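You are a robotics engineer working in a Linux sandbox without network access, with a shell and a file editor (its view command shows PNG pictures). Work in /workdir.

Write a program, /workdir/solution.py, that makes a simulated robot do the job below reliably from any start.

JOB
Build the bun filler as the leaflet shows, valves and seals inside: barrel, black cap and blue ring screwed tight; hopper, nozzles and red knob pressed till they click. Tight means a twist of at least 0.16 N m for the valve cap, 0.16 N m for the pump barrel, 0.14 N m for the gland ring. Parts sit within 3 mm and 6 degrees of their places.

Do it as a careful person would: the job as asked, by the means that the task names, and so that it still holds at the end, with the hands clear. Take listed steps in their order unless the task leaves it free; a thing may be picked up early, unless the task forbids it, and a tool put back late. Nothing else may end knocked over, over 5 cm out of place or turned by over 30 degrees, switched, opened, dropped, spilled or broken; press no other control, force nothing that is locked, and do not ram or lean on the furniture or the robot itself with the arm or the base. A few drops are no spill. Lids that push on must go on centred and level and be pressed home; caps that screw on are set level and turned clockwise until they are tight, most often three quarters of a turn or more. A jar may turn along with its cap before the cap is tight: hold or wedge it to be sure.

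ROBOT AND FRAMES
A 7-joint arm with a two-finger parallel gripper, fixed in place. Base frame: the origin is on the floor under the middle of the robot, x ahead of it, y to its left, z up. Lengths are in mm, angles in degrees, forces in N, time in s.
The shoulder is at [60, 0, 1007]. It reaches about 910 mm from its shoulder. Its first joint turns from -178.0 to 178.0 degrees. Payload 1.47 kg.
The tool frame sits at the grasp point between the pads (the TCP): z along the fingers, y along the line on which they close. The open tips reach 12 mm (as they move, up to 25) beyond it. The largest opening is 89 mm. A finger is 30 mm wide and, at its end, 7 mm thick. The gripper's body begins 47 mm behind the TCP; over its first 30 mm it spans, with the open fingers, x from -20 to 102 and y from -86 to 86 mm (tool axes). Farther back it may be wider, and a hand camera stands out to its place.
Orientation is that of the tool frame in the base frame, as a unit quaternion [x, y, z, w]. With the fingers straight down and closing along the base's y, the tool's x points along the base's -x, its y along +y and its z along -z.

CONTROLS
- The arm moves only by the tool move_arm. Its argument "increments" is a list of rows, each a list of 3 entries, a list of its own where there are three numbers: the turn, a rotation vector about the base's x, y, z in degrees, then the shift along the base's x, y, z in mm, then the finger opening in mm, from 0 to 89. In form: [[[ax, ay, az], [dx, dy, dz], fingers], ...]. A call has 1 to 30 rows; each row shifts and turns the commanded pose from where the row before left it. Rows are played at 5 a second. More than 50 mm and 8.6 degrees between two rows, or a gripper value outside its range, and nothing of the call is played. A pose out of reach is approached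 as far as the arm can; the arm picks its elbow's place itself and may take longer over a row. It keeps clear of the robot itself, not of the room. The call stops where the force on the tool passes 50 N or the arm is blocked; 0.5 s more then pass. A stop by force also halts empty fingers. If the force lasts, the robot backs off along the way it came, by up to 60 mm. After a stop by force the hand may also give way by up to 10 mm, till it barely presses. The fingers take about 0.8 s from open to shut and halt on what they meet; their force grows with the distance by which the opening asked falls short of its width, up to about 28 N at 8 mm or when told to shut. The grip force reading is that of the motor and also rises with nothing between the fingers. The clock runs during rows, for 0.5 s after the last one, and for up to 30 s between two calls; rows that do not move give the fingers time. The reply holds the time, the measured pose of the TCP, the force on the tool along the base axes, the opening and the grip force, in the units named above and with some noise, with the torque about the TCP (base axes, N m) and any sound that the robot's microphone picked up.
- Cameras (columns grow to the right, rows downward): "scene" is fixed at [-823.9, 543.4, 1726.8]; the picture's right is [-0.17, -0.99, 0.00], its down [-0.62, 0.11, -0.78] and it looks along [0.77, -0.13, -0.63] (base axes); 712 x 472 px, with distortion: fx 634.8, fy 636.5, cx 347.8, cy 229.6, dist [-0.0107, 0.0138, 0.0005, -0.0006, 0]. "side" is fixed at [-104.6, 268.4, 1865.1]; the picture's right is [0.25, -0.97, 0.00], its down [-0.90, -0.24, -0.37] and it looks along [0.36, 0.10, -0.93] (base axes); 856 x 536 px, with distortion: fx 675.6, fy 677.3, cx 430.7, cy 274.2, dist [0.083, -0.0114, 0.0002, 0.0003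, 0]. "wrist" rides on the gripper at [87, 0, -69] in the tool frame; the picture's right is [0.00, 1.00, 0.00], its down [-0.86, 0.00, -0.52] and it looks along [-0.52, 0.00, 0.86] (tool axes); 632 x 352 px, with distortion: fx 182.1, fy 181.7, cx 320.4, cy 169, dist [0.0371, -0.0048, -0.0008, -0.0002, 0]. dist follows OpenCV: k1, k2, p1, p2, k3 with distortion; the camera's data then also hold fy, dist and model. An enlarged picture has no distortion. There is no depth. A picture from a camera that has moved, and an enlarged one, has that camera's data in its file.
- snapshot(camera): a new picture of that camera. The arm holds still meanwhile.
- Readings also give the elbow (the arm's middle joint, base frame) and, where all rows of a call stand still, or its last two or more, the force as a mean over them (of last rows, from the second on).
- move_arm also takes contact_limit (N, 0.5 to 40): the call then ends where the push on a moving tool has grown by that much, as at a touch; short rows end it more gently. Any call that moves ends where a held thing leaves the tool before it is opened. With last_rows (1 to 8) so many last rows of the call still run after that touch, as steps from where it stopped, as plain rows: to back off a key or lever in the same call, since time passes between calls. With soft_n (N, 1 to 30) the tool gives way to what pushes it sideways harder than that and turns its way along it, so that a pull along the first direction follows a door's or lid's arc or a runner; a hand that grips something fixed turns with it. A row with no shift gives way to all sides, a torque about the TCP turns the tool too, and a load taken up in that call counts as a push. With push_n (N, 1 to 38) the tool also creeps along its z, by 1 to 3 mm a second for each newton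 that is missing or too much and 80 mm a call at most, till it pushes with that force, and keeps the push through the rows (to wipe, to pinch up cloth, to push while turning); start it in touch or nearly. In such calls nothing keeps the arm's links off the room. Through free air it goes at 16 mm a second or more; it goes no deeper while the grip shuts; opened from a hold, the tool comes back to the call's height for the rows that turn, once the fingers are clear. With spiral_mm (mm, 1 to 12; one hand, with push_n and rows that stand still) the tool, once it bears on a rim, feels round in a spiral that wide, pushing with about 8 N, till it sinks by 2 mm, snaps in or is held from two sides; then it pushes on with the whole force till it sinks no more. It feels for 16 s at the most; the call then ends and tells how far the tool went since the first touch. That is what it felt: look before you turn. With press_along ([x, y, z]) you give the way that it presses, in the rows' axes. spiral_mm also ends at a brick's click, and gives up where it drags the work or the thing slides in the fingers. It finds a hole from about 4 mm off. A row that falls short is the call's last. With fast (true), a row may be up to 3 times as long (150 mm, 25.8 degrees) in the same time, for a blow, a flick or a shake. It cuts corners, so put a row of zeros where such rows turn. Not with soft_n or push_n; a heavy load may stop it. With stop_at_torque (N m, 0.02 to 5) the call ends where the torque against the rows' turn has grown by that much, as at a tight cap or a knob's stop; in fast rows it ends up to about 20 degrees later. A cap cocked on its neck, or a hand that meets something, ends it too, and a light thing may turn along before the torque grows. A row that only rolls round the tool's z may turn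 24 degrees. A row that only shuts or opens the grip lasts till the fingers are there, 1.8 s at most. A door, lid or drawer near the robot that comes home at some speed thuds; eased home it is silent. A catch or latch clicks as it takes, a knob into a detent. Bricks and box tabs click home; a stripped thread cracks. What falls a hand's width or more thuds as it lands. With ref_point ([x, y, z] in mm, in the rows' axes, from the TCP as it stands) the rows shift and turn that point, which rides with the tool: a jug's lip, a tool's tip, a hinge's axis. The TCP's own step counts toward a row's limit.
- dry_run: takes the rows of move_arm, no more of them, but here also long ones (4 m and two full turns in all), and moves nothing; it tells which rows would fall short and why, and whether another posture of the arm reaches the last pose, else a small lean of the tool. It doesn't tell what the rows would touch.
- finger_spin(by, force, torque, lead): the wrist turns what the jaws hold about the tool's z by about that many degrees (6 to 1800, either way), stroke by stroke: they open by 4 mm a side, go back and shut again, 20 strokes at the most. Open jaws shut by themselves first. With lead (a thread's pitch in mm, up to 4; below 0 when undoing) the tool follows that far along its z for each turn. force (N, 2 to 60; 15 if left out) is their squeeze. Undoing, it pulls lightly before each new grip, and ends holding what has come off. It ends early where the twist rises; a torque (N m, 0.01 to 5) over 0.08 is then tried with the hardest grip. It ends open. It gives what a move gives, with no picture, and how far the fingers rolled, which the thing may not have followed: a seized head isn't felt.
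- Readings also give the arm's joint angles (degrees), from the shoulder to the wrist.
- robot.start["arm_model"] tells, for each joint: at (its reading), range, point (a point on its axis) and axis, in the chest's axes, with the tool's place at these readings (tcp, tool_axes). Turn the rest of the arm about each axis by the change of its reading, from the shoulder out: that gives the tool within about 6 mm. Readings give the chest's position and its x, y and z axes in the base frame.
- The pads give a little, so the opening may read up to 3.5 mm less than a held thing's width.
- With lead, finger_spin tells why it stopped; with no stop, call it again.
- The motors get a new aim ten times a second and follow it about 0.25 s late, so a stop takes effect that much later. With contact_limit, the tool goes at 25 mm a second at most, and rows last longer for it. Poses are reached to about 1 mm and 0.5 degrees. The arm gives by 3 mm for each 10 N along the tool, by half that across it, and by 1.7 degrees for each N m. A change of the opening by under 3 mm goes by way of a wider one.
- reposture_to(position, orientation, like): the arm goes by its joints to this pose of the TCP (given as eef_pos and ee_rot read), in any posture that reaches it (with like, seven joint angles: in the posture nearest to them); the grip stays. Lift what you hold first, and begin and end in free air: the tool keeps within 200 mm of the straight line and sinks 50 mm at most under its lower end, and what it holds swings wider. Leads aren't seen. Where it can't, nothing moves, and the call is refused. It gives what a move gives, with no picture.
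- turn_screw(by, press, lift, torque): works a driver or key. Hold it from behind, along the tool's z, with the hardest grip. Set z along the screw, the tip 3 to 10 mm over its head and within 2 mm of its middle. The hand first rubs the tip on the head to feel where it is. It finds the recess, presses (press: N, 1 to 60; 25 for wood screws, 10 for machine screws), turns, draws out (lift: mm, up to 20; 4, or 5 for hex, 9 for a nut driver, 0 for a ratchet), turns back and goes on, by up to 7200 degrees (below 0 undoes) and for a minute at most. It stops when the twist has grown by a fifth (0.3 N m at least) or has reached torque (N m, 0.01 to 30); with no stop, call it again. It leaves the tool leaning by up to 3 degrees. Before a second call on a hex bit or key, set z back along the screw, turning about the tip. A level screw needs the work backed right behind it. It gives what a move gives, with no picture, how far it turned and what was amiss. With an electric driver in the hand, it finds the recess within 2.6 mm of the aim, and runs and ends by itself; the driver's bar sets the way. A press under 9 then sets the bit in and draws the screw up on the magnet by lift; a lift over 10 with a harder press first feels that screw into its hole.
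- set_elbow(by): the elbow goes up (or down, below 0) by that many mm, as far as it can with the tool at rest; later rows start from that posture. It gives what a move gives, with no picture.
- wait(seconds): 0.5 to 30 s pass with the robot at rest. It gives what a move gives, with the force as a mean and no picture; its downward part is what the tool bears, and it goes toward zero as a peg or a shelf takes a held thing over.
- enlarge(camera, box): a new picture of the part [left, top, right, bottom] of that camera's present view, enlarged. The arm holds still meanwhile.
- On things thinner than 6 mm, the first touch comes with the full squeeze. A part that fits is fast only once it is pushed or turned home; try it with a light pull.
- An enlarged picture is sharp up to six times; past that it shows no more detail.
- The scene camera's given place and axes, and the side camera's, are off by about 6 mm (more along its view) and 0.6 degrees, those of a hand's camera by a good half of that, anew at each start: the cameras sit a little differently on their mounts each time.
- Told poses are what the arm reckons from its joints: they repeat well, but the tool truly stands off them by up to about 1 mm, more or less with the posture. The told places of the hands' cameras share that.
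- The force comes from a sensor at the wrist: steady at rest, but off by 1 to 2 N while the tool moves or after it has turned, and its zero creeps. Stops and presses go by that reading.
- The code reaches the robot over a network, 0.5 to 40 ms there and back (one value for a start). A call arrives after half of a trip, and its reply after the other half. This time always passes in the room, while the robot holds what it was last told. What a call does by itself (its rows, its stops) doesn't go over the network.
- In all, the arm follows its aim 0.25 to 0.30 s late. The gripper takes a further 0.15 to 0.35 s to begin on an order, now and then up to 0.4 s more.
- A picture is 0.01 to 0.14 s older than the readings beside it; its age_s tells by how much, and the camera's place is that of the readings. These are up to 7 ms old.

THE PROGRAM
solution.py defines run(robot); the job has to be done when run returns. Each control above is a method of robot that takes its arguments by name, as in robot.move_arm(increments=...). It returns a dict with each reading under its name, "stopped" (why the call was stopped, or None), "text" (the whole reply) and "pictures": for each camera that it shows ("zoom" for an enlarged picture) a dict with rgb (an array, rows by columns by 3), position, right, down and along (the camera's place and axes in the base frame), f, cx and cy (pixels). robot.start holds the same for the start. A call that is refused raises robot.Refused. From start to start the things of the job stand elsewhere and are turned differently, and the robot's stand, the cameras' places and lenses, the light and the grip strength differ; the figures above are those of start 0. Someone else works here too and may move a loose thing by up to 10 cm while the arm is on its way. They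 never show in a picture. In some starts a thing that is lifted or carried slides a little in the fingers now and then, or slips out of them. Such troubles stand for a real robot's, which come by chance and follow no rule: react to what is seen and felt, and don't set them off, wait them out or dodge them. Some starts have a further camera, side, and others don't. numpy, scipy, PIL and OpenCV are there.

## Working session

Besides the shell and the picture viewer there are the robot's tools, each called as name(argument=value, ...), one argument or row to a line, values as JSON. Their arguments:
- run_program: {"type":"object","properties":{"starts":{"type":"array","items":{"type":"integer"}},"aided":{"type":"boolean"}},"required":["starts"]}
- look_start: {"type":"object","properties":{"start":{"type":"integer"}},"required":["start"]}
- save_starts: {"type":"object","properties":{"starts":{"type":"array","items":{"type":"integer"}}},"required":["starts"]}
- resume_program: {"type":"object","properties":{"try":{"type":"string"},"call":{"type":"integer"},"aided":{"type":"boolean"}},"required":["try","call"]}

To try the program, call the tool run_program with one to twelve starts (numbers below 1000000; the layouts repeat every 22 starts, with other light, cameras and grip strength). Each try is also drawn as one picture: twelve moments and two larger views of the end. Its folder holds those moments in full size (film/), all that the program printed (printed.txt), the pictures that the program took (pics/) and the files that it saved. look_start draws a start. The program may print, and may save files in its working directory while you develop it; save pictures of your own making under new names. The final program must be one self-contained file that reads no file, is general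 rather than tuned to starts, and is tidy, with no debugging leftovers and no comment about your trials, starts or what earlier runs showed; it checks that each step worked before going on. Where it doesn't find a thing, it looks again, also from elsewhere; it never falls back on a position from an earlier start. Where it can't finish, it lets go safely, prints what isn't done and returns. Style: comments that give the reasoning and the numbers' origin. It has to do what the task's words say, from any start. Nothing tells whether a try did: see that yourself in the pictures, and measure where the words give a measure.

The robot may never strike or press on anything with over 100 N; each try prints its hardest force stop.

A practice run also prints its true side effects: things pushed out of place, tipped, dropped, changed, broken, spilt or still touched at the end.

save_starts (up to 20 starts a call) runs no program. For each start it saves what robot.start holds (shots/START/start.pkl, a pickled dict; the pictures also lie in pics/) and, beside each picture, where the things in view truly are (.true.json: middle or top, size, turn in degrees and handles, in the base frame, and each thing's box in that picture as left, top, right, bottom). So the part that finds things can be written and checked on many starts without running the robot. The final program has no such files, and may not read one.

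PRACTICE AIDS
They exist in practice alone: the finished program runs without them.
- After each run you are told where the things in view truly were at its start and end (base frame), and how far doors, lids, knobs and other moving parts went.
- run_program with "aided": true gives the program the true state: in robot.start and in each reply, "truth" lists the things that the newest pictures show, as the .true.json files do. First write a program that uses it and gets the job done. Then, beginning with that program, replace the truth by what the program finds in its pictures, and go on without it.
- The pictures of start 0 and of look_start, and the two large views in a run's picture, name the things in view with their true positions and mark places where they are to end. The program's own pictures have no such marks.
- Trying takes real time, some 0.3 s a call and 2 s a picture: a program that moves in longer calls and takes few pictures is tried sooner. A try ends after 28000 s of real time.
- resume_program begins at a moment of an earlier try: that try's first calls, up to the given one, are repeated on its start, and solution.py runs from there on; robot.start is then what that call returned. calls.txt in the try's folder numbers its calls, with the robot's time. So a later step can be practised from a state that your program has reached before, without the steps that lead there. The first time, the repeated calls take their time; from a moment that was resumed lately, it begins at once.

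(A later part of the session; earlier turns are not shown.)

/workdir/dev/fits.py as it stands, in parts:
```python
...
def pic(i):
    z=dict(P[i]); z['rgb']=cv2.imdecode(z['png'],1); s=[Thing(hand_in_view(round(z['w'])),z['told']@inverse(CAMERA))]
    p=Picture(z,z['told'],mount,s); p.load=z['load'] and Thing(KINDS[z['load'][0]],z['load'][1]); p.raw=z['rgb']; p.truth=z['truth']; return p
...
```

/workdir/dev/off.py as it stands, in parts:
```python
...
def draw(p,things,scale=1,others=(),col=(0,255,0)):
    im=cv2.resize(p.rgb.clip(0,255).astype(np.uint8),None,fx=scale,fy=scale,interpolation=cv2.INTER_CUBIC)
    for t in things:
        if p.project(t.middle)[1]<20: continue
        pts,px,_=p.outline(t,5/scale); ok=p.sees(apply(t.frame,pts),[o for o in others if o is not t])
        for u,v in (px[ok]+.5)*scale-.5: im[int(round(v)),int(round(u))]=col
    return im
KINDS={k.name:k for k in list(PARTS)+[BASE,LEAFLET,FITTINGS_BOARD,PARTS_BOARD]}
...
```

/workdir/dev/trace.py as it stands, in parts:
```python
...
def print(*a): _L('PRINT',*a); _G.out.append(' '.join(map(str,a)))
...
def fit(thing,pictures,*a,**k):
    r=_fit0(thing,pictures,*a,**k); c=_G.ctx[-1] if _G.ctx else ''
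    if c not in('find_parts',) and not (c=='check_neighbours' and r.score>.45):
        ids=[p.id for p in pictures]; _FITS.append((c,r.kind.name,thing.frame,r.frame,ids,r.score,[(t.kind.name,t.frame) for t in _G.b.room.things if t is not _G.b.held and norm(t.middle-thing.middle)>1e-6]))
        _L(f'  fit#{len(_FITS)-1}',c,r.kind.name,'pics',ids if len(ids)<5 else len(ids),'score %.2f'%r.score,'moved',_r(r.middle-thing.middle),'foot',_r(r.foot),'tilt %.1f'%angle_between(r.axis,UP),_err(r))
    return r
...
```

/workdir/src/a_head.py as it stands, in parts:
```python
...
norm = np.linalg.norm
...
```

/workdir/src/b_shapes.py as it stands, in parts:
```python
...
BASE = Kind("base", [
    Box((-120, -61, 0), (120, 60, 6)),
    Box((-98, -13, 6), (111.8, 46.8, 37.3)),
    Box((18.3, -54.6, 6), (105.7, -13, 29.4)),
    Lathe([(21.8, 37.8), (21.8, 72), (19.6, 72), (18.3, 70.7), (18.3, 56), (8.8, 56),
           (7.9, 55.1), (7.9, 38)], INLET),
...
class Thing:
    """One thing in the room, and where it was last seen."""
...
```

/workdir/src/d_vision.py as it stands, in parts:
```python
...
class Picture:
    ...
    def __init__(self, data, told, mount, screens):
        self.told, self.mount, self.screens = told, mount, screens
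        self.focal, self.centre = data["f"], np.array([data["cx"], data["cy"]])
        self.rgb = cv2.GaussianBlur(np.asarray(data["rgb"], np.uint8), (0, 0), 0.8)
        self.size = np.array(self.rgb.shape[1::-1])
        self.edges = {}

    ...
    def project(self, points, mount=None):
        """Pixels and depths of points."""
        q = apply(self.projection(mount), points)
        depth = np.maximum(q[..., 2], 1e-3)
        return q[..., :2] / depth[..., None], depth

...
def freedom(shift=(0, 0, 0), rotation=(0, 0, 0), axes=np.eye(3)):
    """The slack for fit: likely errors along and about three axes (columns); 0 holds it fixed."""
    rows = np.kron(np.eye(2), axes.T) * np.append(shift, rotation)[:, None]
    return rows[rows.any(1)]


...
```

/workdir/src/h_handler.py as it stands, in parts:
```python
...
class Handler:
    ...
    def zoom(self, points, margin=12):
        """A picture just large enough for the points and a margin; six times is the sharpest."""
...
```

```bash
cd /workdir && cat > dev/sub.py <<'E'
def sub(f,a,b,n=1):
    import glob
    f=glob.glob(f'/workdir/src/{f}*')[0] if '/' not in f else f
    s=open(f).read(); assert s.count(a)==n,(f,a[:60],s.count(a)); open(f,'w').write(s.replace(a,b))
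def cut(f,a,z,b):
    """replace from the start of a up to (not including) z"""
    import glob
    f=glob.glob(f'/workdir/src/{f}*')[0] if '/' not in f else f
    s=open(f).read(); assert s.count(a)==1,(f,a,s.count(a)); i=s.index(a); j=s.index(z,i+1) if z else len(s); open(f,'w').write(s[:i]+b+s[j:])
E
python - <<'E'
exec(open('/workdir/dev/sub.py').read())
sub('d_','''        self.focal, self.centre = data["f"], np.array([data["cx"], data["cy"]])
''','''        self.focal = data["f"]
        self.centre = np.array([data["cx"], data["cy"]]) - 0.5  # told from the first pixel's corner
''')
E
cat > /tmp/t.py <<'E'
import sys; sys.argv=['','012_start2']; __name__='x'
exec(open('/workdir/dev/fits.py').read())
ims=[]
for k,j in ((130,0),(135,0),(143,1),(149,0)):
    c,kn,f0,f1,ids,sc,oth=F[k]; p=pic(ids[j]); p.rgb=p.raw; t=Thing(KINDS[kn],f1)
    im=draw(p,[t],2); u,v=(p.project(t.middle)[0]*2).astype(int); u=np.clip(u,350,1264-350); ims.append(im[:,u-350:u+350])
cv2.imwrite('/tmp/m.jpg',np.vstack([np.hstack(ims[:2]),np.hstack(ims[2:])])[...,::-1],[1,95])
E
python /tmp/t.py
```

```text
(no output)
```

View /tmp/m.jpg

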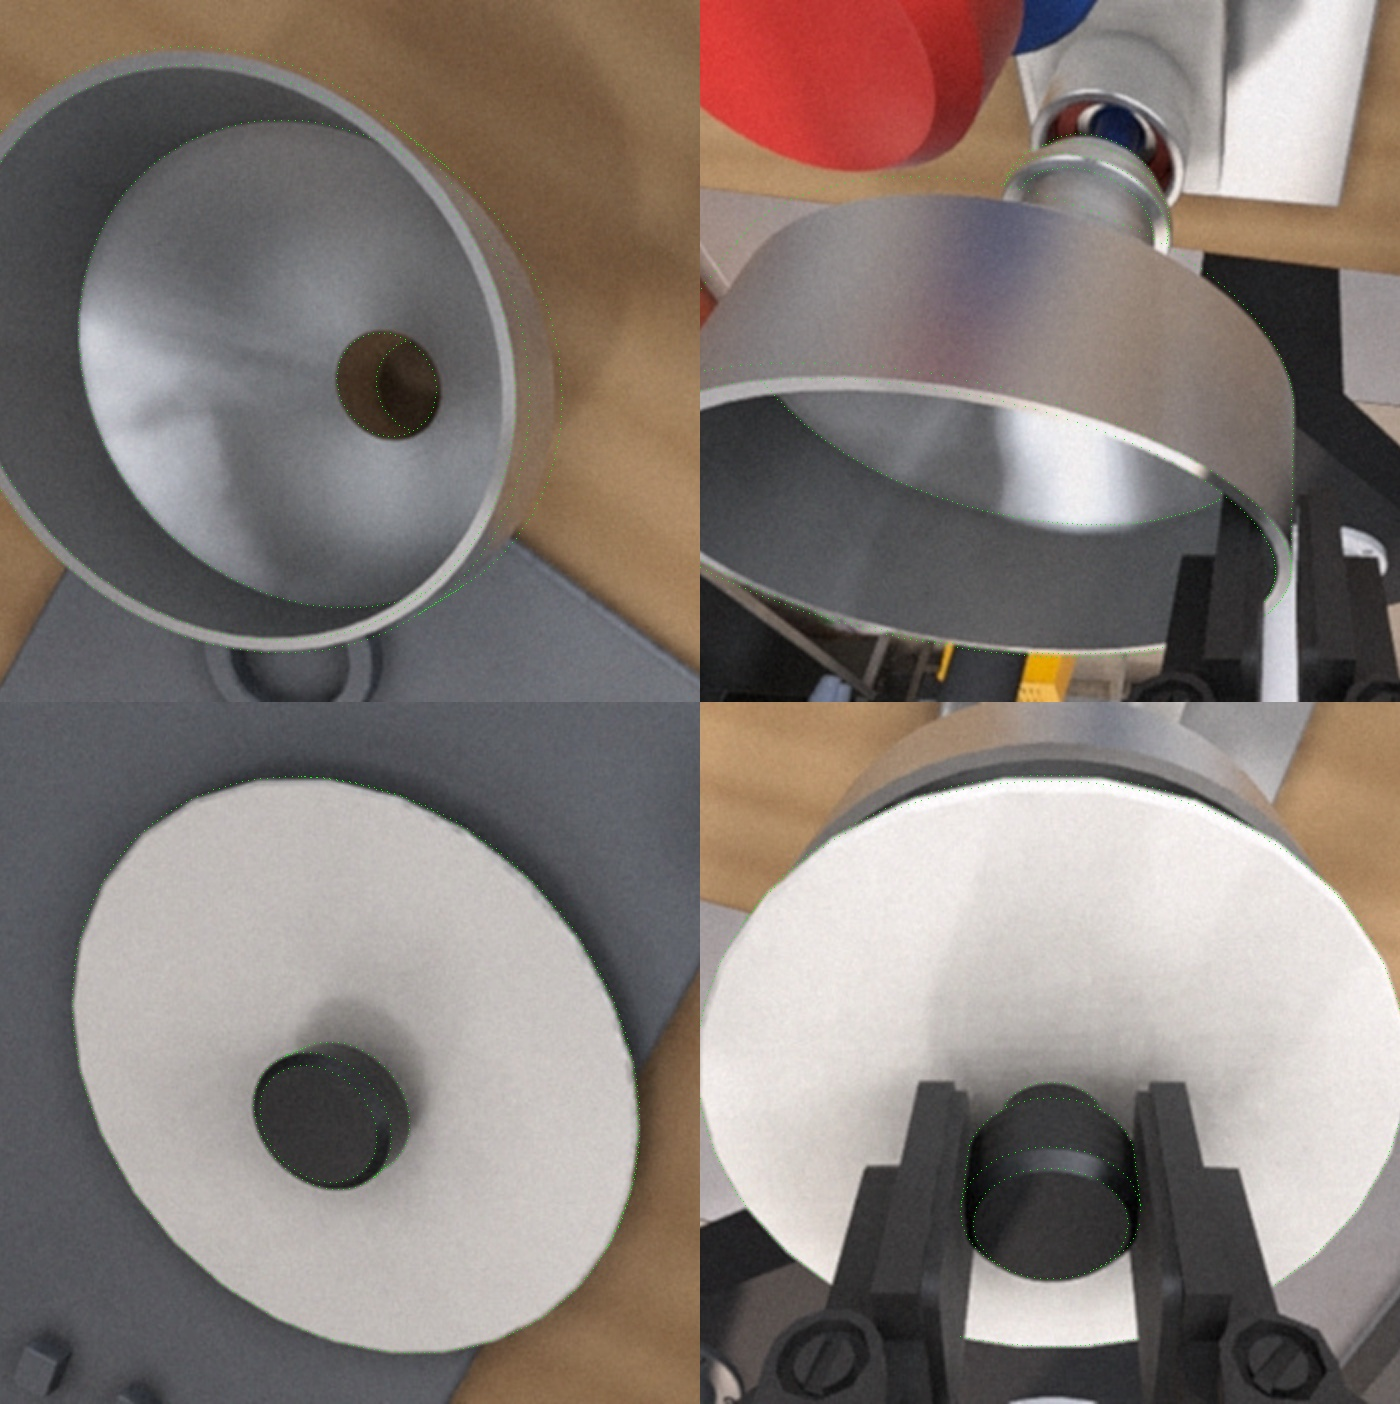

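```bash
cd /workdir && cat > dev/shape.py <<'E'
"""python dev/shape.py RUN kindname[,kindname] [maxfit]"""
import sys; A=sys.argv[:]; sys.argv=['',A[1]]; __name__='x'
exec(open('/workdir/dev/fits.py').read())
np.set_printoptions(precision=2,suppress=True)
off=list(ST.values())[0]['offset']
cal=[f for f in F if f[0]=='calibrate']
if cal:
    c=cal[-1]; print(mount); b=fit(Thing(BASE,c[3]),[pic(i) for i in c[4]],freedom((5,5,.7),(0,0,2)),blur=4,mount_slack=np.array([4,4,6,.4,.4,.4,.3])); print(mount,b.score,c[5],b.foot+off)
for name in A[2].split(','):
    K=KINDS[name]; G={}
    for c,kn,f0,f1,ids,sc,oth in F[:int(A[3]) if len(A)>3 else None]:
        if kn==name and c in('inspect','take','check_hold') and sc>max(.4,G.get(tuple(ids),(0,))[0]):
            G[tuple(ids)]=(sc,f1,[Thing(KINDS[n],x) for n,x in oth if not(n==kn and norm((x-f0)[:3,3])<45) and norm((x-f1)[:3,3])<200]*(c!='check_hold'))
    G=[[f,[pic(i) for i in ids],o] for ids,(sc,f,o) in G.items()]
    sec=K.solids[0].section
    def total(keep=False):
        r=[fit(Thing(K,f),p,freedom((1,1,1),(2,2,0),f[:3,:3]),o,blur=.7) for f,p,o in G]
        if keep:
            for g,t in zip(G,r): g[0]=t.frame
        return np.mean([t.score for t in r])
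    groups=[]
    for j in (0,1):
        runs=[]
        for i in range(len(sec)):
            if runs and sec[i,j]==sec[i-1,j]: runs[-1].append(i)
            else: runs.append([i])
        if len(runs)>1 and sec[0,j]==sec[-1,j]: runs[0]+=runs.pop()
        groups+=[(r,j) for r in runs if sec[r[0],j]!=0 and not(j==1 and sec[r[0],1]==K.height)]
    best=total(True); print(name,len(G),'%.3f'%best,sec.tolist())
    for st in (.6,.3):
        for r,j in groups:
            for sg in (1,-1):
                n=0
                while n<6:
                    sec[r,j]+=sg*st; t=total()
                    if t>best+.002: best=total(True); n+=1
                    else: sec[r,j]-=sg*st; break
                if n: break
    print('   ->','%.3f'%best,sec.round(1).tolist(),flush=True)
E
(timeout 550 python dev/shape.py 012_start2 "hopper,valve,seal,piston" 156 > /tmp/a.txt 2>&1 &  timeout 550 python dev/shape.py 012_start2 "lid,barrel,red knob,black cap,blue ring" 156 > /tmp/b.txt 2>&1; wait); cat /tmp/a.txt; tail -n +3 /tmp/b.txt
```

```text
[ 0.2   1.06 -7.67  0.2   0.01 -0.18  0.25]
[ 0.14  1.08 -7.59  0.26 -0.04 -0.2   0.25] 0.6523546758030709 0.6505881848863653 [311.1  416.42 740.28]
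hopper 5 0.471 [[13.5, 0.0], [17.6, 0.0], [17.6, 10.0], [21.6, 10.0], [21.6, 15.0], [17.8, 15.0], [17.8, 30.0], [56.0, 74.0], [56.0, 110.0], [53.2, 110.0], [53.2, 75.0], [13.5, 30.0]]
   -> 0.672 [[14.7, 0.0], [17.6, 0.0], [17.6, 11.2], [22.5, 11.2], [22.5, 15.0], [17.8, 15.0], [17.8, 30.0], [55.1, 74.9], [55.1, 110.0], [52.3, 110.0], [52.3, 76.2], [14.7, 30.0]]
valve 12 0.627 [[0.0, 0.0], [6.3, 0.0], [7.3, 1.0], [7.3, 14.0], [6.0, 16.0], [6.0, 35.0], [5.0, 36.0], [0.0, 36.0]]
   -> 0.641 [[0.0, 0.0], [6.6, 0.0], [7.3, 1.6], [7.3, 13.4], [6.0, 16.0], [6.0, 35.0], [5.0, 36.0], [0.0, 36.0]]
seal 10 0.687 [[12.1, 0.0], [16.5, 0.0], [17.5, 1.0], [17.5, 5.0], [16.5, 6.0], [12.1, 6.0]]
   -> 0.694 [[12.1, 0.0], [17.1, 0.0], [17.5, 1.0], [17.5, 5.0], [16.5, 6.0], [12.1, 6.0]]
piston 5 0.677 [[0.0, 0.0], [14.3, 0.0], [14.3, 16.2], [5.9, 16.2], [5.9, 115.0], [4.0, 115.0], [4.0, 124.0], [3.0, 125.0], [0.0, 125.0]]
   -> 0.682 [[0.0, 0.0], [14.3, 0.0], [14.3, 16.8], [5.9, 16.8], [5.9, 115.0], [4.0, 115.0], [4.0, 124.0], [3.0, 125.0], [0.0, 125.0]]
lid 5 0.701 [[0.0, 0.0], [51.0, 0.0], [51.0, 8.0], [57.0, 8.0], [57.0, 10.5], [8.4, 10.5], [8.4, 19.3], [12.9, 20.3], [12.9, 31.0], [10.9, 33.0], [0.0, 33.0]]
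   -> 0.779 [[0.0, 0.0], [51.0, 0.0], [51.0, 9.2], [56.7, 9.2], [56.7, 9.6], [8.4, 9.6], [8.4, 19.3], [12.9, 20.3], [12.9, 31.0], [10.9, 33.0], [0.0, 33.0]]
barrel 5 0.588 [[15.0, 0.0], [17.4, 0.0], [17.4, 10.0], [21.3, 10.0], [21.3, 24.8], [17.0, 26.4], [17.0, 90.0], [15.0, 90.0]]
   -> 0.681 [[15.0, 0.0], [17.4, 0.0], [17.4, 10.0], [21.3, 10.0], [21.3, 25.4], [17.6, 26.4], [17.6, 90.0], [15.0, 90.0]]
red knob 5 0.594 [[4.8, 0.0], [15.0, 0.0], [15.9, 1.0], [15.9, 18.8], [13.0, 23.8], [0.0, 25.0], [0.0, 10.0], [4.8, 10.0]]
   -> 0.640 [[4.8, 0.0], [14.7, 0.0], [15.9, 2.5], [15.9, 18.5], [13.0, 23.8], [0.0, 25.0], [0.0, 10.0], [4.8, 10.0]]
black cap 5 0.632 [[13.5, 0.0], [16.4, 0.0], [16.4, 27.8], [14.1, 30.0], [0.0, 30.0], [0.0, 25.0], [13.5, 25.0]]
   -> 0.634 [[13.5, 0.0], [16.4, 0.0], [16.4, 27.8], [13.8, 30.0], [0.0, 30.0], [0.0, 25.0], [13.5, 25.0]]
blue ring 5 0.691 [[17.8, 0.0], [21.9, 0.0], [21.9, 14.7], [20.7, 16.0], [6.6, 16.0], [6.6, 11.0], [17.8, 11.0]]
   -> 0.708 [[17.8, 0.0], [21.9, 0.0], [21.9, 14.7], [21.0, 16.0], [6.6, 16.0], [6.6, 11.0], [17.8, 11.0]]
```

```bash
cd /workdir && cp -r src src_v1 && cat > solution.py <<'E'
import numpy as np
def run(robot):
    def T(r,n):
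        return [(t['centre'],t.get('tilt'),{k:v for k,v in t.items() if k not in('name','centre','tilt','box','size','top')}) for t in r.get('truth',[]) if t['name']==n]
    def m(d,w=15.8,rot=(0,0,0),n=1,**k):
        r=robot.move_arm(increments=[[list(rot),list(d),w]]*n,**k)
        print(d,n,r['eef_pos'],r['contact_force'],[l for l in r['text'].split('\n') if 'heard' in l or 'stopped' in l],[t[:2] for t in T(r,'hopper lid')],[t[:2] for t in T(r,'custard hopper')]); return r
    r=robot.snapshot(camera='wrist'); print(T(r,'hopper lid'),T(r,'custard hopper'))
    for i in range(7): m((0,0,1))
    print('centre'); m((0.5,0.8,0))
    for i in range(10): m((0,0,-1))
    print('up')
    for i in range(12): m((0,0,1))
    print('fast'); m((0,0,-4),n=3)
    print('up')
    for i in range(10): m((0,0,1))
E
```

```text
(no output)
```

resume_program(
  try="012_start2",
  call=585,
  aided=true,
)

```text
start 2: the program ran to its end; ended at 958 s after 42 calls; force stops 0; side effects: filler lid is still touched; picture: runs/013_start2/film.png
truly, at the start (base frame, mm): bun filler base middle [312.0, 417.0, 776.0], turned 48.0 degrees; poppet valve middle [726.0, 272.0, 766.0], turned 37.0 degrees; sealing ring middle [51.0, 593.0, 758.0], turned -49.0 degrees; poppet valve middle [506.0, 54.0, 758.0], turned 162.0 degrees; sealing ring middle [104.0, 532.0, 758.0], turned -49.0 degrees; pump piston middle [665.0, 274.0, 810.0], turned -42.0 degrees; hopper lid middle [203.0, 580.0, 764.0], turned -162.0 degrees; filling nozzle middle [424.0, 361.0, 777.0], turned -63.0 degrees; filling nozzle middle [542.0, 138.0, 785.0], turned -21.0 degrees; valve cap middle [549.0, 198.0, 763.0], turned -119.0 degrees; pump barrel middle [668.0, 114.0, 793.0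], turned 174.0 degrees; gland ring middle [575.0, -6.0, 748.0], turned 101.0 degrees; plunger knob middle [521.0, 398.0, 753.0], turned -14.0 degrees; custard hopper middle [215.0, 791.0, 795.0], turned 134.0 degrees; grey fittings board middle [605.0, 220.0, 749.0], turned -42.0 degrees
truly, at the end (base frame, mm): bun filler base middle [311.0, 418.0, 776.0], turned 48.0 degrees; poppet valve middle [356.0, 493.0, 796.0], turned 84.0 degrees; sealing ring middle [312.0, 445.0, 781.0], turned -75.0 degrees; poppet valve middle [254.0, 380.0, 796.0], turned -142.0 degrees; sealing ring middle [255.0, 380.0, 799.0], turned -72.0 degrees; pump piston middle [312.0, 444.0, 846.0], turned -5.0 degrees; hopper lid middle [254.0, 380.0, 928.0], turned -175.0 degrees; filling nozzle middle [424.0, 361.0, 777.0], turned -63.0 degrees; filling nozzle middle [542.0, 138.0, 785.0], turned -21.0 degrees; valve cap middle [356.0, 493.0, 807.0], turned -85.0 degrees; pump barrel middle [312.0, 444.0, 829.0], turned -136.0 degrees; gland ring middle [312.0, 444.0, 872.0], turned 159.0 degrees; plunger knob middle [312.0, 444.0, 913.0], turned 5.0 degrees; custard hopper middle [254.0, 380.0, 857.0], turned -128.0 degrees; grey parts board middle [143.0, 639.0, 749.0], turned -49.0 degrees; bun filler leaflet middle [555.0, 631.0, 873.0], turned -46.0 degrees
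]
(0, 0, 1) 1 [253.4, 379.1, 945.5] [0.1, -0.7, 2.7] [] [([254.0, 380.0, 921.0], 0)] [([254.0, 380.0, 857.0], 0)]
(0, 0, 1) 1 [253.4, 379.0, 945.6] [-0.1, -0.5, 0.7] [] [([254.0, 380.0, 921.0], 0)] [([254.0, 380.0, 857.0], 0)]
(0, 0, 1) 1 [253.3, 379.0, 946.5] [-0.2, 0.1, -0.8] [] [([254.0, 380.0, 922.0], 0)] [([254.0, 380.0, 857.0], 0)]
(0, 0, 1) 1 [253.2, 379.0, 947.2] [-0.1, 0.1, -0.9] [] [([254.0, 380.0, 923.0], 0)] [([254.0, 380.0, 857.0], 0)]
(0, 0, 1) 1 [253.1, 379.1, 948.2] [-0.4, 0.0, -0.9] [] [([254.0, 380.0, 924.0], 0)] [([254.0, 380.0, 857.0], 0)]
(0, 0, 1) 1 [253.1, 378.8, 949.4] [-0.2, -0.1, -0.8] [] [([254.0, 380.0, 925.0], 0)] [([254.0, 380.0, 857.0], 0)]
(0, 0, 1) 1 [253.1, 378.9, 950.4] [-0.3, -0.1, -1.1] [] [([254.0, 380.0, 926.0], 0)] [([254.0, 380.0, 857.0], 0)]
(0, 0, 1) 1 [253.5, 378.9, 951.4] [-0.2, -0.3, -1.1] [] [([254.0, 380.0, 927.0], 0)] [([254.0, 380.0, 857.0], 0)]
(0, 0, 1) 1 [253.3, 378.7, 952.2] [0.1, -0.3, -0.7] [] [([254.0, 380.0, 928.0], 0)] [([254.0, 380.0, 857.0], 0)]
(0, 0, 1) 1 [253.1, 378.8, 953.5] [0.0, -0.5, -0.9] [] [([254.0, 379.0, 929.0], 0)] [([254.0, 380.0, 857.0], 0)]
(0, 0, 1) 1 [253.1, 378.9, 954.5] [0.0, -0.3, -0.5] [] [([254.0, 380.0, 930.0], 0)] [([254.0, 380.0, 857.0], 0)]
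fast
(0, 0, -4) 3 [253.0, 378.9, 945.3] [0.1, 0.1, 4.4] [] [([254.0, 380.0, 921.0], 0)] [([254.0, 380.0, 857.0], 0)]
up
(0, 0, 1) 1 [253.2, 379.2, 945.3] [-0.9, -2.0, 4.3] [] [([254.0, 380.0, 921.0], 0)] [([254.0, 380.0, 857.0], 0)]
(0, 0, 1) 1 [253.2, 379.2, 945.3] [-0.5, -1.0, 2.9] [] [([254.0, 380.0, 921.0], 0)] [([254.0, 380.0, 857.0], 0)]
(0, 0, 1) 1 [253.2, 379.1, 945.4] [-0.1, -0.1, 0.5] [] [([254.0, 380.0, 921.0], 0)] [([254.0, 380.0, 857.0], 0)]
(0, 0, 1) 1 [253.1, 379.1, 946.3] [-0.2, -0.1, -1.2] [] [([254.0, 380.0, 922.0], 0)] [([254.0, 380.0, 857.0], 0)]
(0, 0, 1) 1 [253.3, 379.0, 947.3] [-0.3, -0.1, -1.0] [] [([254.0, 380.0, 923.0], 0)] [([254.0, 380.0, 857.0], 0)]
(0, 0, 1) 1 [253.3, 379.2, 948.1] [-0.2, -0.3, -1.2] [] [([254.0, 380.0, 924.0], 0)] [([254.0, 380.0, 857.0], 0)]
(0, 0, 1) 1 [253.2, 379.2, 949.1] [0.0, 0.1, -0.9] [] [([254.0, 380.0, 925.0], 0)] [([254.0, 380.0, 857.0], 0)]
(0, 0, 1) 1 [253.2, 379.1, 950.2] [-0.4, -0.3, -0.7] [] [([254.0, 380.0, 926.0], 0)] [([254.0, 380.0, 857.0], 0)]
(0, 0, 1) 1 [253.3, 379.1, 951.3] [-0.1, -0.3, -0.8] [] [([254.0, 380.0, 927.0], 0)] [([254.0, 380.0, 857.0], 0)]
(0, 0, 1) 1 [253.2, 379.0, 952.1] [0.0, 0.1, -0.6] [] [([254.0, 380.0, 928.0], 0)] [([254.0, 380.0, 857.0], 0)]
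```

```bash
cd /workdir; cat runs/013*/printed.txt | sed 's/, /,/g' | cut -c1-250; sed -n 583,587p runs/012_start2/calls.txt | cut -c1-150
```

```text
[([254.0,379.0,921.0],0,{'yaw': -175.0,'foot_top_z': [904.0,937.0]})] [([254.0,380.0,857.0],0,{'yaw': -128.0,'foot_top_z': [802.0,912.0]})]
(0,0,1) 1 [253.0,378.4,945.9] [1.0,0.6,-1.6] [] [([254.0,379.0,921.0],0)] [([254.0,380.0,857.0],0)]
(0,0,1) 1 [253.2,378.3,947.7] [0.0,0.1,-1.0] [] [([254.0,379.0,923.0],0)] [([254.0,380.0,857.0],0)]
(0,0,1) 1 [253.1,378.0,948.5] [-0.6,-0.1,-0.9] [] [([254.0,379.0,924.0],0)] [([254.0,380.0,857.0],0)]
(0,0,1) 1 [253.1,378.3,949.3] [-0.3,-0.4,-0.9] [] [([254.0,379.0,925.0],0)] [([254.0,380.0,857.0],0)]
(0,0,1) 1 [253.2,378.2,950.0] [-0.3,-0.2,-0.8] [] [([254.0,379.0,926.0],0)] [([254.0,380.0,857.0],0)]
(0,0,1) 1 [253.1,378.3,951.2] [-0.4,-0.5,-0.9] [] [([254.0,379.0,926.0],0)] [([254.0,380.0,857.0],0)]
(0,0,1) 1 [253.0,378.2,952.2] [-0.1,-0.2,-0.9] [] [([254.0,379.0,928.0],0)] [([254.0,380.0,857.0],0)]
centre
(0.5,0.8,0) 1 [253.0,378.2,952.3] [0.2,-0.4,-1.0] [] [([254.0,379.0,928.0],0)] [([254.0,380.0,857.0],0)]
(0,0,-1) 1 [253.1,379.3,951.1] [0.2,-0.2,-0.3] [] [([254.0,380.0,927.0],0)] [([254.0,380.0,857.0],0)]
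(0,0,-1) 1 [253.1,379.2,950.8] [0.0,-0.2,-0.6] [] [([254.0,380.0,926.0],0)] [([254.0,380.0,857.0],0)]
(0,0,-1) 1 [253.1,379.2,949.4] [-0.1,-0.6,-0.8] [] [([254.0,380.0,925.0],0)] [([254.0,380.0,857.0],0)]
(0,0,-1) 1 [253.0,379.4,948.3] [0.1,-0.3,-1.1] [] [([254.0,380.0,924.0],0)] [([254.0,380.0,857.0],0)]
(0,0,-1) 1 [253.0,379.4,948.1] [0.3,-0.5,-0.6] [] [([254.0,380.0,923.0],0)] [([254.0,380.0,857.0],0)]
(0,0,-1) 1 [253.2,379.0,946.4] [-0.3,-0.3,-1.2] [] [([254.0,380.0,922.0],0)] [([254.0,380.0,857.0],0)]
(0,0,-1) 1 [253.3,379.0,945.7] [-0.1,-0.2,-0.4] [] [([254.0,380.0,921.0],0)] [([254.0,380.0,857.0],0)]
(0,0,-1) 1 [253.4,379.2,945.5] [-0.1,-0.2,1.3] [] [([254.0,380.0,921.0],0)] [([254.0,380.0,857.0],0)]
(0,0,-1) 1 [253.4,379.1,945.5] [-0.3,1.0,3.7] [] [([254.0,380.0,921.0],0)] [([254.0,380.0,857.0],0)]
(0,0,-1) 1 [253.4,379.1,945.5] [-0.8,-2.0,5.9] [] [([254.0,380.0,921.0],0)] [([254.0,380.0,857.0],0)]
up
(0,0,1) 1 [253.4,379.1,945.5] [-0.5,-1.8,4.4] [] [([254.0,380.0,921.0],0)] [([254.0,380.0,857.0],0)]
(0,0,1) 1 [253.4,379.1,945.5] [0.1,-0.7,2.7] [] [([254.0,380.0,921.0],0)] [([254.0,380.0,857.0],0)]
(0,0,1) 1 [253.4,379.0,945.6] [-0.1,-0.5,0.7] [] [([254.0,380.0,921.0],0)] [([254.0,380.0,857.0],0)]
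(0,0,1) 1 [253.3,379.0,946.5] [-0.2,0.1,-0.8] [] [([254.0,380.0,922.0],0)] [([254.0,380.0,857.0],0)]
(0,0,1) 1 [253.2,379.0,947.2] [-0.1,0.1,-0.9] [] [([254.0,380.0,923.0],0)] [([254.0,380.0,857.0],0)]
(0,0,1) 1 [253.1,379.1,948.2] [-0.4,0.0,-0.9] [] [([254.0,380.0,924.0],0)] [([254.0,380.0,857.0],0)]
(0,0,1) 1 [253.1,378.8,949.4] [-0.2,-0.1,-0.8] [] [([254.0,380.0,925.0],0)] [([254.0,380.0,857.0],0)]
(0,0,1) 1 [253.1,378.9,950.4] [-0.3,-0.1,-1.1] [] [([254.0,380.0,926.0],0)] [([254.0,380.0,857.0],0)]
(0,0,1) 1 [253.5,378.9,951.4] [-0.2,-0.3,-1.1] [] [([254.0,380.0,927.0],0)] [([254.0,380.0,857.0],0)]
(0,0,1) 1 [253.3,378.7,952.2] [0.1,-0.3,-0.7] [] [([254.0,380.0,928.0],0)] [([254.0,380.0,857.0],0)]
(0,0,1) 1 [253.1,378.8,953.5] [0.0,-0.5,-0.9] [] [([254.0,379.0,929.0],0)] [([254.0,380.0,857.0],0)]
(0,0,1) 1 [253.1,378.9,954.5] [0.0,-0.3,-0.5] [] [([254.0,380.0,930.0],0)] [([254.0,380.0,857.0],0)]
fast
(0,0,-4) 3 [253.0,378.9,945.3] [0.1,0.1,4.4] [] [([254.0,380.0,921.0],0)] [([254.0,380.0,857.0],0)]
up
(0,0,1) 1 [253.2,379.2,945.3] [-0.9,-2.0,4.3] [] [([254.0,380.0,921.0],0)] [([254.0,380.0,857.0],0)]
(0,0,1) 1 [253.2,379.2,945.3] [-0.5,-1.0,2.9] [] [([254.0,380.0,921.0],0)] [([254.0,380.0,857.0],0)]
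(0,0,1) 1 [253.2,379.1,945.4] [-0.1,-0.1,0.5] [] [([254.0,380.0,921.0],0)] [([254.0,380.0,857.0],0)]
(0,0,1) 1 [253.1,379.1,946.3] [-0.2,-0.1,-1.2] [] [([254.0,380.0,922.0],0)] [([254.0,380.0,857.0],0)]
(0,0,1) 1 [253.3,379.0,947.3] [-0.3,-0.1,-1.0] [] [([254.0,380.0,923.0],0)] [([254.0,380.0,857.0],0)]
(0,0,1) 1 [253.3,379.2,948.1] [-0.2,-0.3,-1.2] [] [([254.0,380.0,924.0],0)] [([254.0,380.0,857.0],0)]
(0,0,1) 1 [253.2,379.2,949.1] [0.0,0.1,-0.9] [] [([254.0,380.0,925.0],0)] [([254.0,380.0,857.0],0)]
(0,0,1) 1 [253.2,379.1,950.2] [-0.4,-0.3,-0.7] [] [([254.0,380.0,926.0],0)] [([254.0,380.0,857.0],0)]
(0,0,1) 1 [253.3,379.1,951.3] [-0.1,-0.3,-0.8] [] [([254.0,380.0,927.0],0)] [([254.0,380.0,857.0],0)]
(0,0,1) 1 [253.2,379.0,952.1] [0.0,0.1,-0.6] [] [([254.0,380.0,928.0],0)] [([254.0,380.0,857.0],0)]
583 923.4 s move_arm
584 925.6 s move_arm
585 926.7 s move_arm
586 927.9 s move_arm
587 930.1 s move_arm
```

```bash
cd /workdir && grep -n "heard" runs/00[5-7]*/printed.txt | cut -c1-200; grep -n heard runs/012_start2/log.txt | sed -E 's/ q \[[^]]*\]//' | cut -c1-160; sed -n 55,58p runs/007*/printed.txt | cut -c1-200; ls *.png *.jpg /tmp/*.png /tmp/*.jpg 2>/dev/null | head -30; ls runs/002_start0/pics | head -30
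```

```text
runs/006_start2/printed.txt:60:  press [311.4, 443.3, 922.7] [-2.2, -2.1, 3.3] 0.0 31.6 27.9 ['heard: snap', 'stops so far: 1, the hardest at 50 N'] [([313.0, 444.0], 894.0, 0, 6.0)]
runs/007_start2/printed.txt:42: down [312.1, 443.3, 927.8] [-0.2, 0.0, -0.6] 0.0 31.6 28.0 ['heard: snap', 'stopped in row 13: the force o'] [([313.0, 444.0], 900.0, 0, 6.0)]
runs/007_start2/printed.txt:51:  push 10 t=559.0 [304.1, 366.2, 908.8] [1.4, 4.7, -2.3] -0.13 7.9 28.1 ['the tool went since the first touch: [-1.8, 4.7, 0.7]', 'heard: snap', 'stopped in row 5: it sa
runs/007_start2/printed.txt:63: down [253.8, 378.8, 946.3] [0.2, 1.2, 2.0] -0.05 25.6 27.4 ['heard: snap'] [([254.0, 379.0], 904.0, 0, 179.0)]
runs/007_start2/printed.txt:72:  push 20 t=631.3 [399.4, 460.6, 830.5] [-3.7, -6.3, 18.7] 0.02 10.8 27.4 ['heard: snap'] [([400.0, 461.0], 770.0, 3, -136.0)]
478: 486  823.0     . move_a 1 [311.2, 443.7, 928.4] F [0.2, -3.5, 2.2] w 31.9 25.8 !! heard: snap
526: 531  875.7     . move_a 1 [299.4, 351.7, 927.7] F [1.7, 2.1, 0.5] w 6.8 28.3 !! heard: snap
cone [253.7, 379.6, 879.0] [-1.1, 0.2, 1.0] -0.02 40.4 0.1 ['stopped in row 18: the force o'] [([255.0, 380.0], 802.0, 0, 143.0)]
  push 20 t=576.5 [254.4, 380.4, 878.7] [-4.6, -8.6, 20.3] 0.0 40.0 0.0 [] [([255.0, 380.0], 802.0, 0, 143.0)]
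  push 35 t=580.0 [255.0, 381.3, 878.5] [-7.8, -15.3, 35.4] -0.08 39.6 0.1 [] [([255.0, 380.0], 802.0, 0, 143.0)]
 open [255.0, 381.3, 878.5] [-7.9, -15.6, 35.7] 0.03 39.6 0.1 [] [([255.0, 380.0], 802.0, 0, 143.0)]
/tmp/m.jpg
/tmp/m.png
/tmp/m1.jpg
/tmp/m2.jpg
/tmp/scene.jpg
/tmp/side.jpg
000_scene.json
000_scene.png
000_side.json
000_side.png
000_wrist.json
000_wrist.png
001_zoom.json
001_zoom.png
002_zoom.json
002_zoom.png
003_zoom.json
003_zoom.png
004_zoom.json
004_zoom.png
005_zoom.json
005_zoom.png
006_zoom.json
006_zoom.png
007_zoom.json
007_zoom.png
008_zoom.json
008_zoom.png
```

```bash
cd /workdir && python - <<'E'
import cv2,glob,numpy as np
fs=sorted(glob.glob('runs/002_start0/pics/*zoom.png')); print(len(fs))
ims=[cv2.resize(cv2.imread(f),(256,150)) for f in fs]
for i,im in enumerate(ims): cv2.putText(im,fs[i][-12:-9],(3,15),0,.5,(0,255,255),2)
while len(ims)%5: ims.append(0*ims[0])
cv2.imwrite('/tmp/m.jpg',np.vstack([np.hstack(ims[i:i+5]) for i in range(0,len(ims),5)]))
E
ls runs/003_start2/pics | wc -l
```

```text
8
32
```

View /tmp/m.jpg

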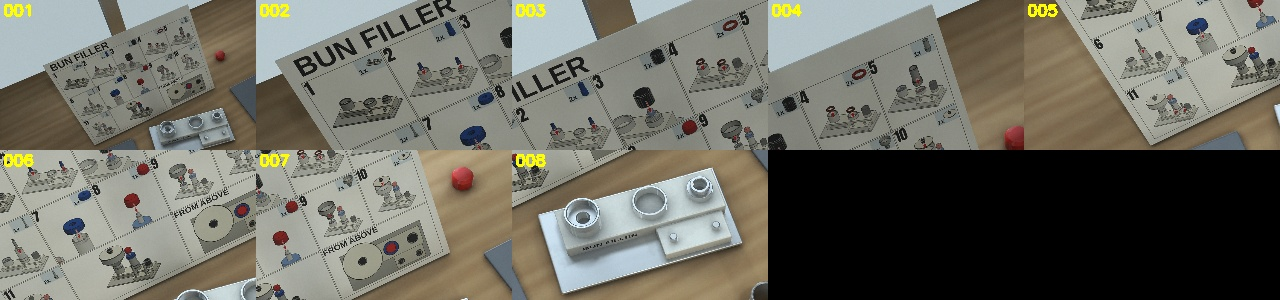

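```bash
cd /workdir && python - <<'E'
import cv2,glob,numpy as np
im=cv2.imread('runs/002_start0/pics/007_zoom.png'); cv2.imwrite('/tmp/m.jpg',cv2.convertScaleAbs(cv2.resize(im[:,60:520],None,fx=2.2,fy=2.2,interpolation=cv2.INTER_CUBIC),alpha=1.7))
E
```

```text
(no output)
```

View /tmp/m.jpg

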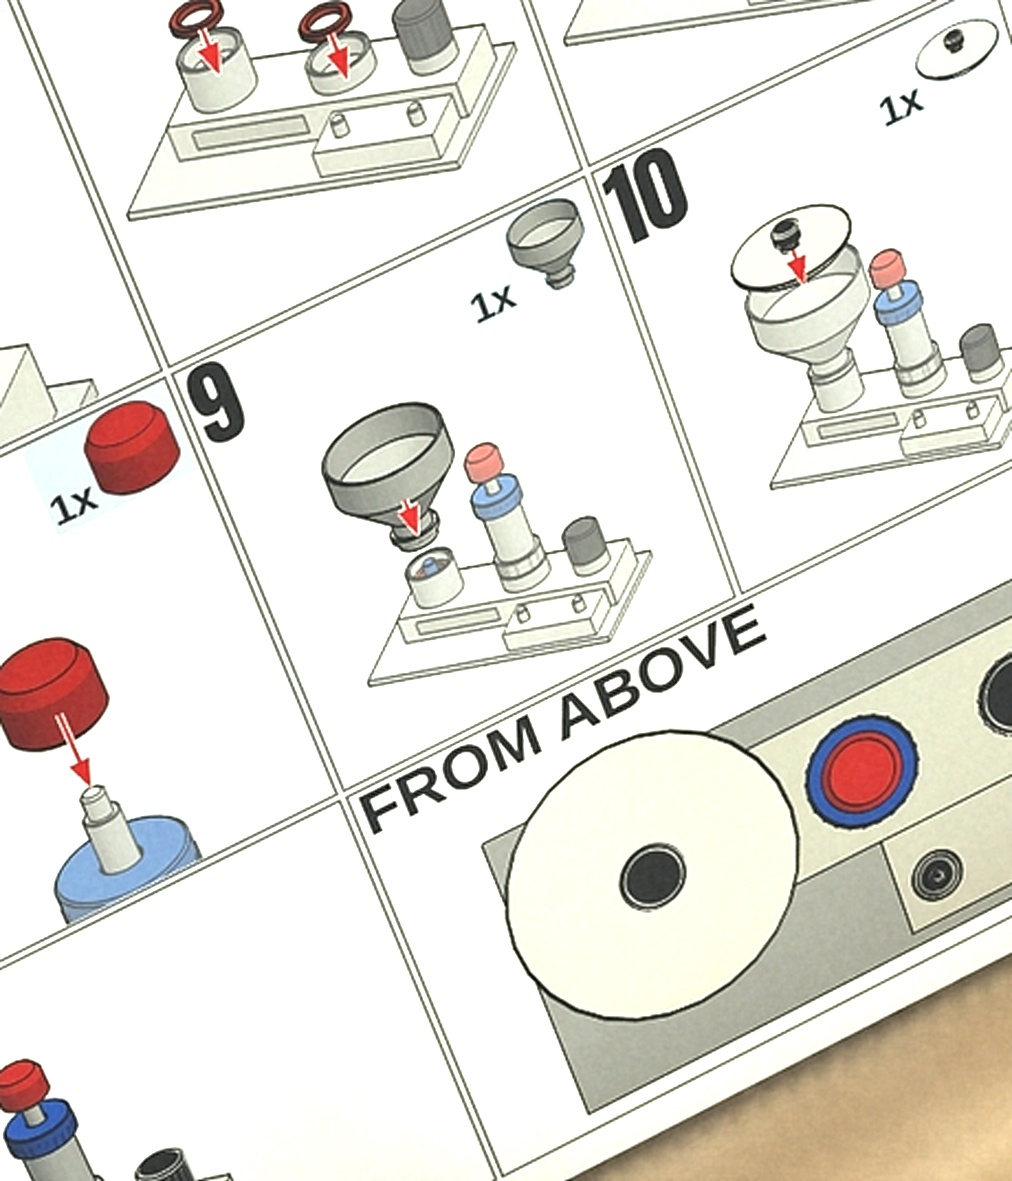

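```bash
cd /workdir && cat > dev/exp_head.py <<'E'
import numpy as np
class X:
    def __init__(s,robot,w,names): s.b=robot; s.w=w; s.r=robot.wait(seconds=.5); s.names=names; robot.snapshot(camera='scene')
    def T(s): return [(*map(int,t['centre']),t.get('tilt'),int(t['yaw'])) for n in s.names for t in s.r.get('truth',[]) if t['name']==n]
    def m(s,d=(0,0,0),n=1,rot=(0,0,0),q=False,**k):
        s.r=r=s.b.move_arm(increments=[[list(map(float,rot)),list(map(float,d)),s.w]]*n,**k); ev=[l[:50] for l in r['text'].split('\n') if 'heard' in l or 'stopped' in l]
        if ev or not q: print(r['eef_pos'],r['contact_force'],r['ft_torque'][2],*ev,*s.T())
        return r
    def go(s,p,step=40):
        d=np.array(p)-s.r['eef_pos']; n=int(np.linalg.norm(d)/step)+1; s.m(d/n,n,q=True)
    def z(s,z,step=10): s.go([*s.r['eef_pos'][:2],z],step)
    def grip(s,w): s.w=w; s.m(n=2,q=True)
E
cat dev/exp_head.py - > solution.py <<'E'
def run(robot):
    x=X(robot,15.8,['custard hopper']); x.z(1000); x.go([202,579,1000]); x.z(791); x.grip(42); x.z(1000,40)
    a=np.radians(63-90); x.w=23; x.go([253.3+53.6*np.cos(a),379.2+53.6*np.sin(a),1000]); x.z(914); x.grip(0); print('hopper pull',x.r['gripper_width'])
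    for i in range(12): x.m((0,0,1.2))
    print('push')
    for i in range(10): x.m((0,0,-2.2))
    x.m((0,0,7),q=True); x.grip(23); x.z(1000,40)
    x.names=['valve cap']; x.w=49; x.go([355.2,492.5,1000]); x.z(828); x.grip(20); print('cap undo',x.r['gripper_width'])
    for i in range(8): x.m(rot=(0,0,1.5))
    x.grip(49); x.z(1000,40)
    x.names=['plunger knob','pump piston']; x.go([311.3,443.5,1000]); x.z(929); x.grip(20); print('knob',x.r['gripper_width'])
    for i in range(4): x.m((0,0,2))
    x.m((0,0,-8),q=True); x.grip(60); x.z(890); x.grip(30); x.names=['gland ring','pump barrel']; print('gland')
    for i in range(8): x.m(rot=(0,0,1.5))
E
```

```text
(no output)
```

resume_program(
  try="012_start2",
  call=585,
  aided=true,
)

```text
start 2: the program ran to its end; ended at 1002 s after 67 calls; force stops 0; side effects: filler gland is still touched; picture: runs/014_start2/film.png
truly, at the start (base frame, mm): bun filler base middle [312.0, 417.0, 776.0], turned 48.0 degrees; poppet valve middle [726.0, 272.0, 766.0], turned 37.0 degrees; sealing ring middle [51.0, 593.0, 758.0], turned -49.0 degrees; poppet valve middle [506.0, 54.0, 758.0], turned 162.0 degrees; sealing ring middle [104.0, 532.0, 758.0], turned -49.0 degrees; pump piston middle [665.0, 274.0, 810.0], turned -42.0 degrees; hopper lid middle [203.0, 580.0, 764.0], turned -162.0 degrees; filling nozzle middle [424.0, 361.0, 777.0], turned -63.0 degrees; filling nozzle middle [542.0, 138.0, 785.0], turned -21.0 degrees; valve cap middle [549.0, 198.0, 763.0], turned -119.0 degrees; pump barrel middle [668.0, 114.0, 793.0], turned 174.0 degrees; gland ring middle [575.0, -6.0, 748.0], turned 101.0 degrees; plunger knob middle [521.0, 398.0, 753.0], turned -14.0 degrees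; custard hopper middle [215.0, 791.0, 795.0], turned 134.0 degrees; grey fittings board middle [605.0, 220.0, 749.0], turned -42.0 degrees
truly, at the end (base frame, mm): bun filler base middle [311.0, 418.0, 776.0], turned 48.0 degrees; pump piston middle [312.0, 444.0, 846.0], turned -8.0 degrees; hopper lid middle [202.0, 580.0, 764.0], turned -175.0 degrees; filling nozzle middle [424.0, 361.0, 777.0], turned -63.0 degrees; filling nozzle middle [542.0, 138.0, 785.0], turned -21.0 degrees; valve cap middle [356.0, 493.0, 807.0], turned -74.0 degrees; pump barrel middle [312.0, 444.0, 829.0], turned -136.0 degrees; gland ring middle [312.0, 444.0, 872.0], turned 170.0 degrees; plunger knob middle [312.0, 444.0, 913.0], turned 3.0 degrees; custard hopper middle [254.0, 380.0, 857.0], turned -128.0 degrees; grey parts board middle [143.0, 639.0, 749.0], turned -49.0 degrees; bun filler leaflet middle [555.0, 631.0, 873.0], turned -46.0 degrees; grey fittings board middle [605.0, 220.0, 749.0], turned -42.0 degrees
 928.5] [-0.1, 0.2, -2.8] -0.01 (256, 379, 871, 0, -128)
push
[301.8, 355.3, 926.1] [-0.2, -0.1, -2.6] 0.0 (256, 380, 868, 0, -128)
[301.8, 355.4, 923.5] [-0.3, -0.1, -2.4] -0.01 (256, 380, 866, 0, -128)
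[301.5, 355.6, 922.3] [-0.6, -0.4, -0.6] 0.02 (256, 380, 865, 0, -128)
[301.0, 355.3, 919.0] [-0.8, 0.0, -3.1] 0.01 (255, 380, 861, 0, -128)
[301.7, 355.6, 917.0] [-2.3, -0.3, -2.0] 0.03 (256, 380, 860, 0, -128)
[301.6, 355.8, 915.7] [-1.3, -0.1, -1.5] 0.03 (255, 380, 858, 0, -128)
[300.4, 355.6, 914.5] [-3.3, -1.2, 1.8] -0.02 heard: snap (255, 380, 857, 0, -128)
[300.5, 355.6, 914.5] [-4.6, -2.8, 6.1] 0.03 (255, 380, 857, 0, -128)
[300.5, 355.7, 914.5] [-5.7, -4.4, 10.0] 0.04 (255, 380, 857, 0, -128)
[300.6, 355.8, 914.5] [-7.5, -7.1, 15.7] 0.11 (255, 380, 857, 0, -128)
cap undo 32.4
[356.7, 494.2, 841.6] [-2.7, -6.1, 20.3] -0.42 (356, 493, 807, 0, -85)
[356.6, 494.3, 841.5] [-3.1, -5.8, 20.1] -0.44 (356, 493, 807, 0, -83)
[356.5, 494.4, 841.5] [-2.9, -4.4, 20.4] -0.56 (356, 493, 807, 0, -82)
[356.5, 494.3, 841.5] [-2.7, -4.9, 20.3] -0.38 (356, 493, 807, 0, -80)
[356.4, 494.3, 841.5] [-2.2, -4.8, 20.3] -0.24 (356, 493, 807, 0, -78)
[356.4, 494.2, 841.5] [-3.3, -6.4, 20.6] -0.21 (356, 493, 807, 0, -77)
[356.3, 494.3, 841.5] [-2.9, -6.5, 20.4] -0.2 (356, 493, 807, 0, -75)
[356.3, 494.3, 841.4] [-2.7, -6.3, 20.4] -0.16 (356, 493, 807, 0, -74)
knob 31.6
[312.3, 444.3, 930.4] [0.2, -0.8, -1.6] 0.01 (313, 444, 914, 0, 3) (312, 444, 848, 0, -8)
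[312.2, 444.5, 932.6] [0.1, -0.5, -1.9] 0.0 (313, 444, 916, 0, 3) (312, 444, 850, 0, -8)
[312.1, 444.5, 934.3] [-0.1, -0.4, -1.9] 0.01 (313, 444, 918, 0, 3) (312, 444, 852, 0, -8)
[312.2, 444.3, 936.9] [0.3, -0.4, -1.5] 0.01 (313, 444, 921, 0, 3) (312, 444, 855, 0, -8)
gland
[311.8, 444.3, 890.2] [-0.5, -3.2, 0.6] -0.23 (312, 444, 872, 0, 160) (312, 444, 829, 0, -136)
[311.8, 444.3, 890.2] [-0.3, -3.4, 1.0] -0.23 (312, 444, 872, 0, 161) (312, 444, 829, 0, -136)
[311.8, 444.4, 890.2] [-0.3, -3.2, 0.1] -0.21 (312, 444, 872, 0, 163) (312, 444, 829, 0, -136)
[311.7, 444.2, 890.2] [0.8, -0.5, -0.2] -0.19 (312, 444, 872, 0, 164) (312, 444, 829, 0, -136)
[311.7, 444.3, 890.2] [-0.2, -3.4, 0.5] -0.16 (312, 444, 872, 0, 166) (312, 444, 829, 0, -136)
[311.7, 444.3, 890.2] [-0.9, -3.5, 0.5] -0.17 (312, 444, 872, 0, 167) (312, 444, 829, 0, -136)
[311.7, 444.3, 890.3] [-0.1, -0.7, -0.3] -0.13 (312, 444, 872, 0, 169) (312, 444, 829, 0, -136)
[311.7, 444.4, 890.3] [-0.8, -3.1, 0.8] -0.15 (312, 444, 872, 0, 170) (312, 444, 829, 0, -136)
```

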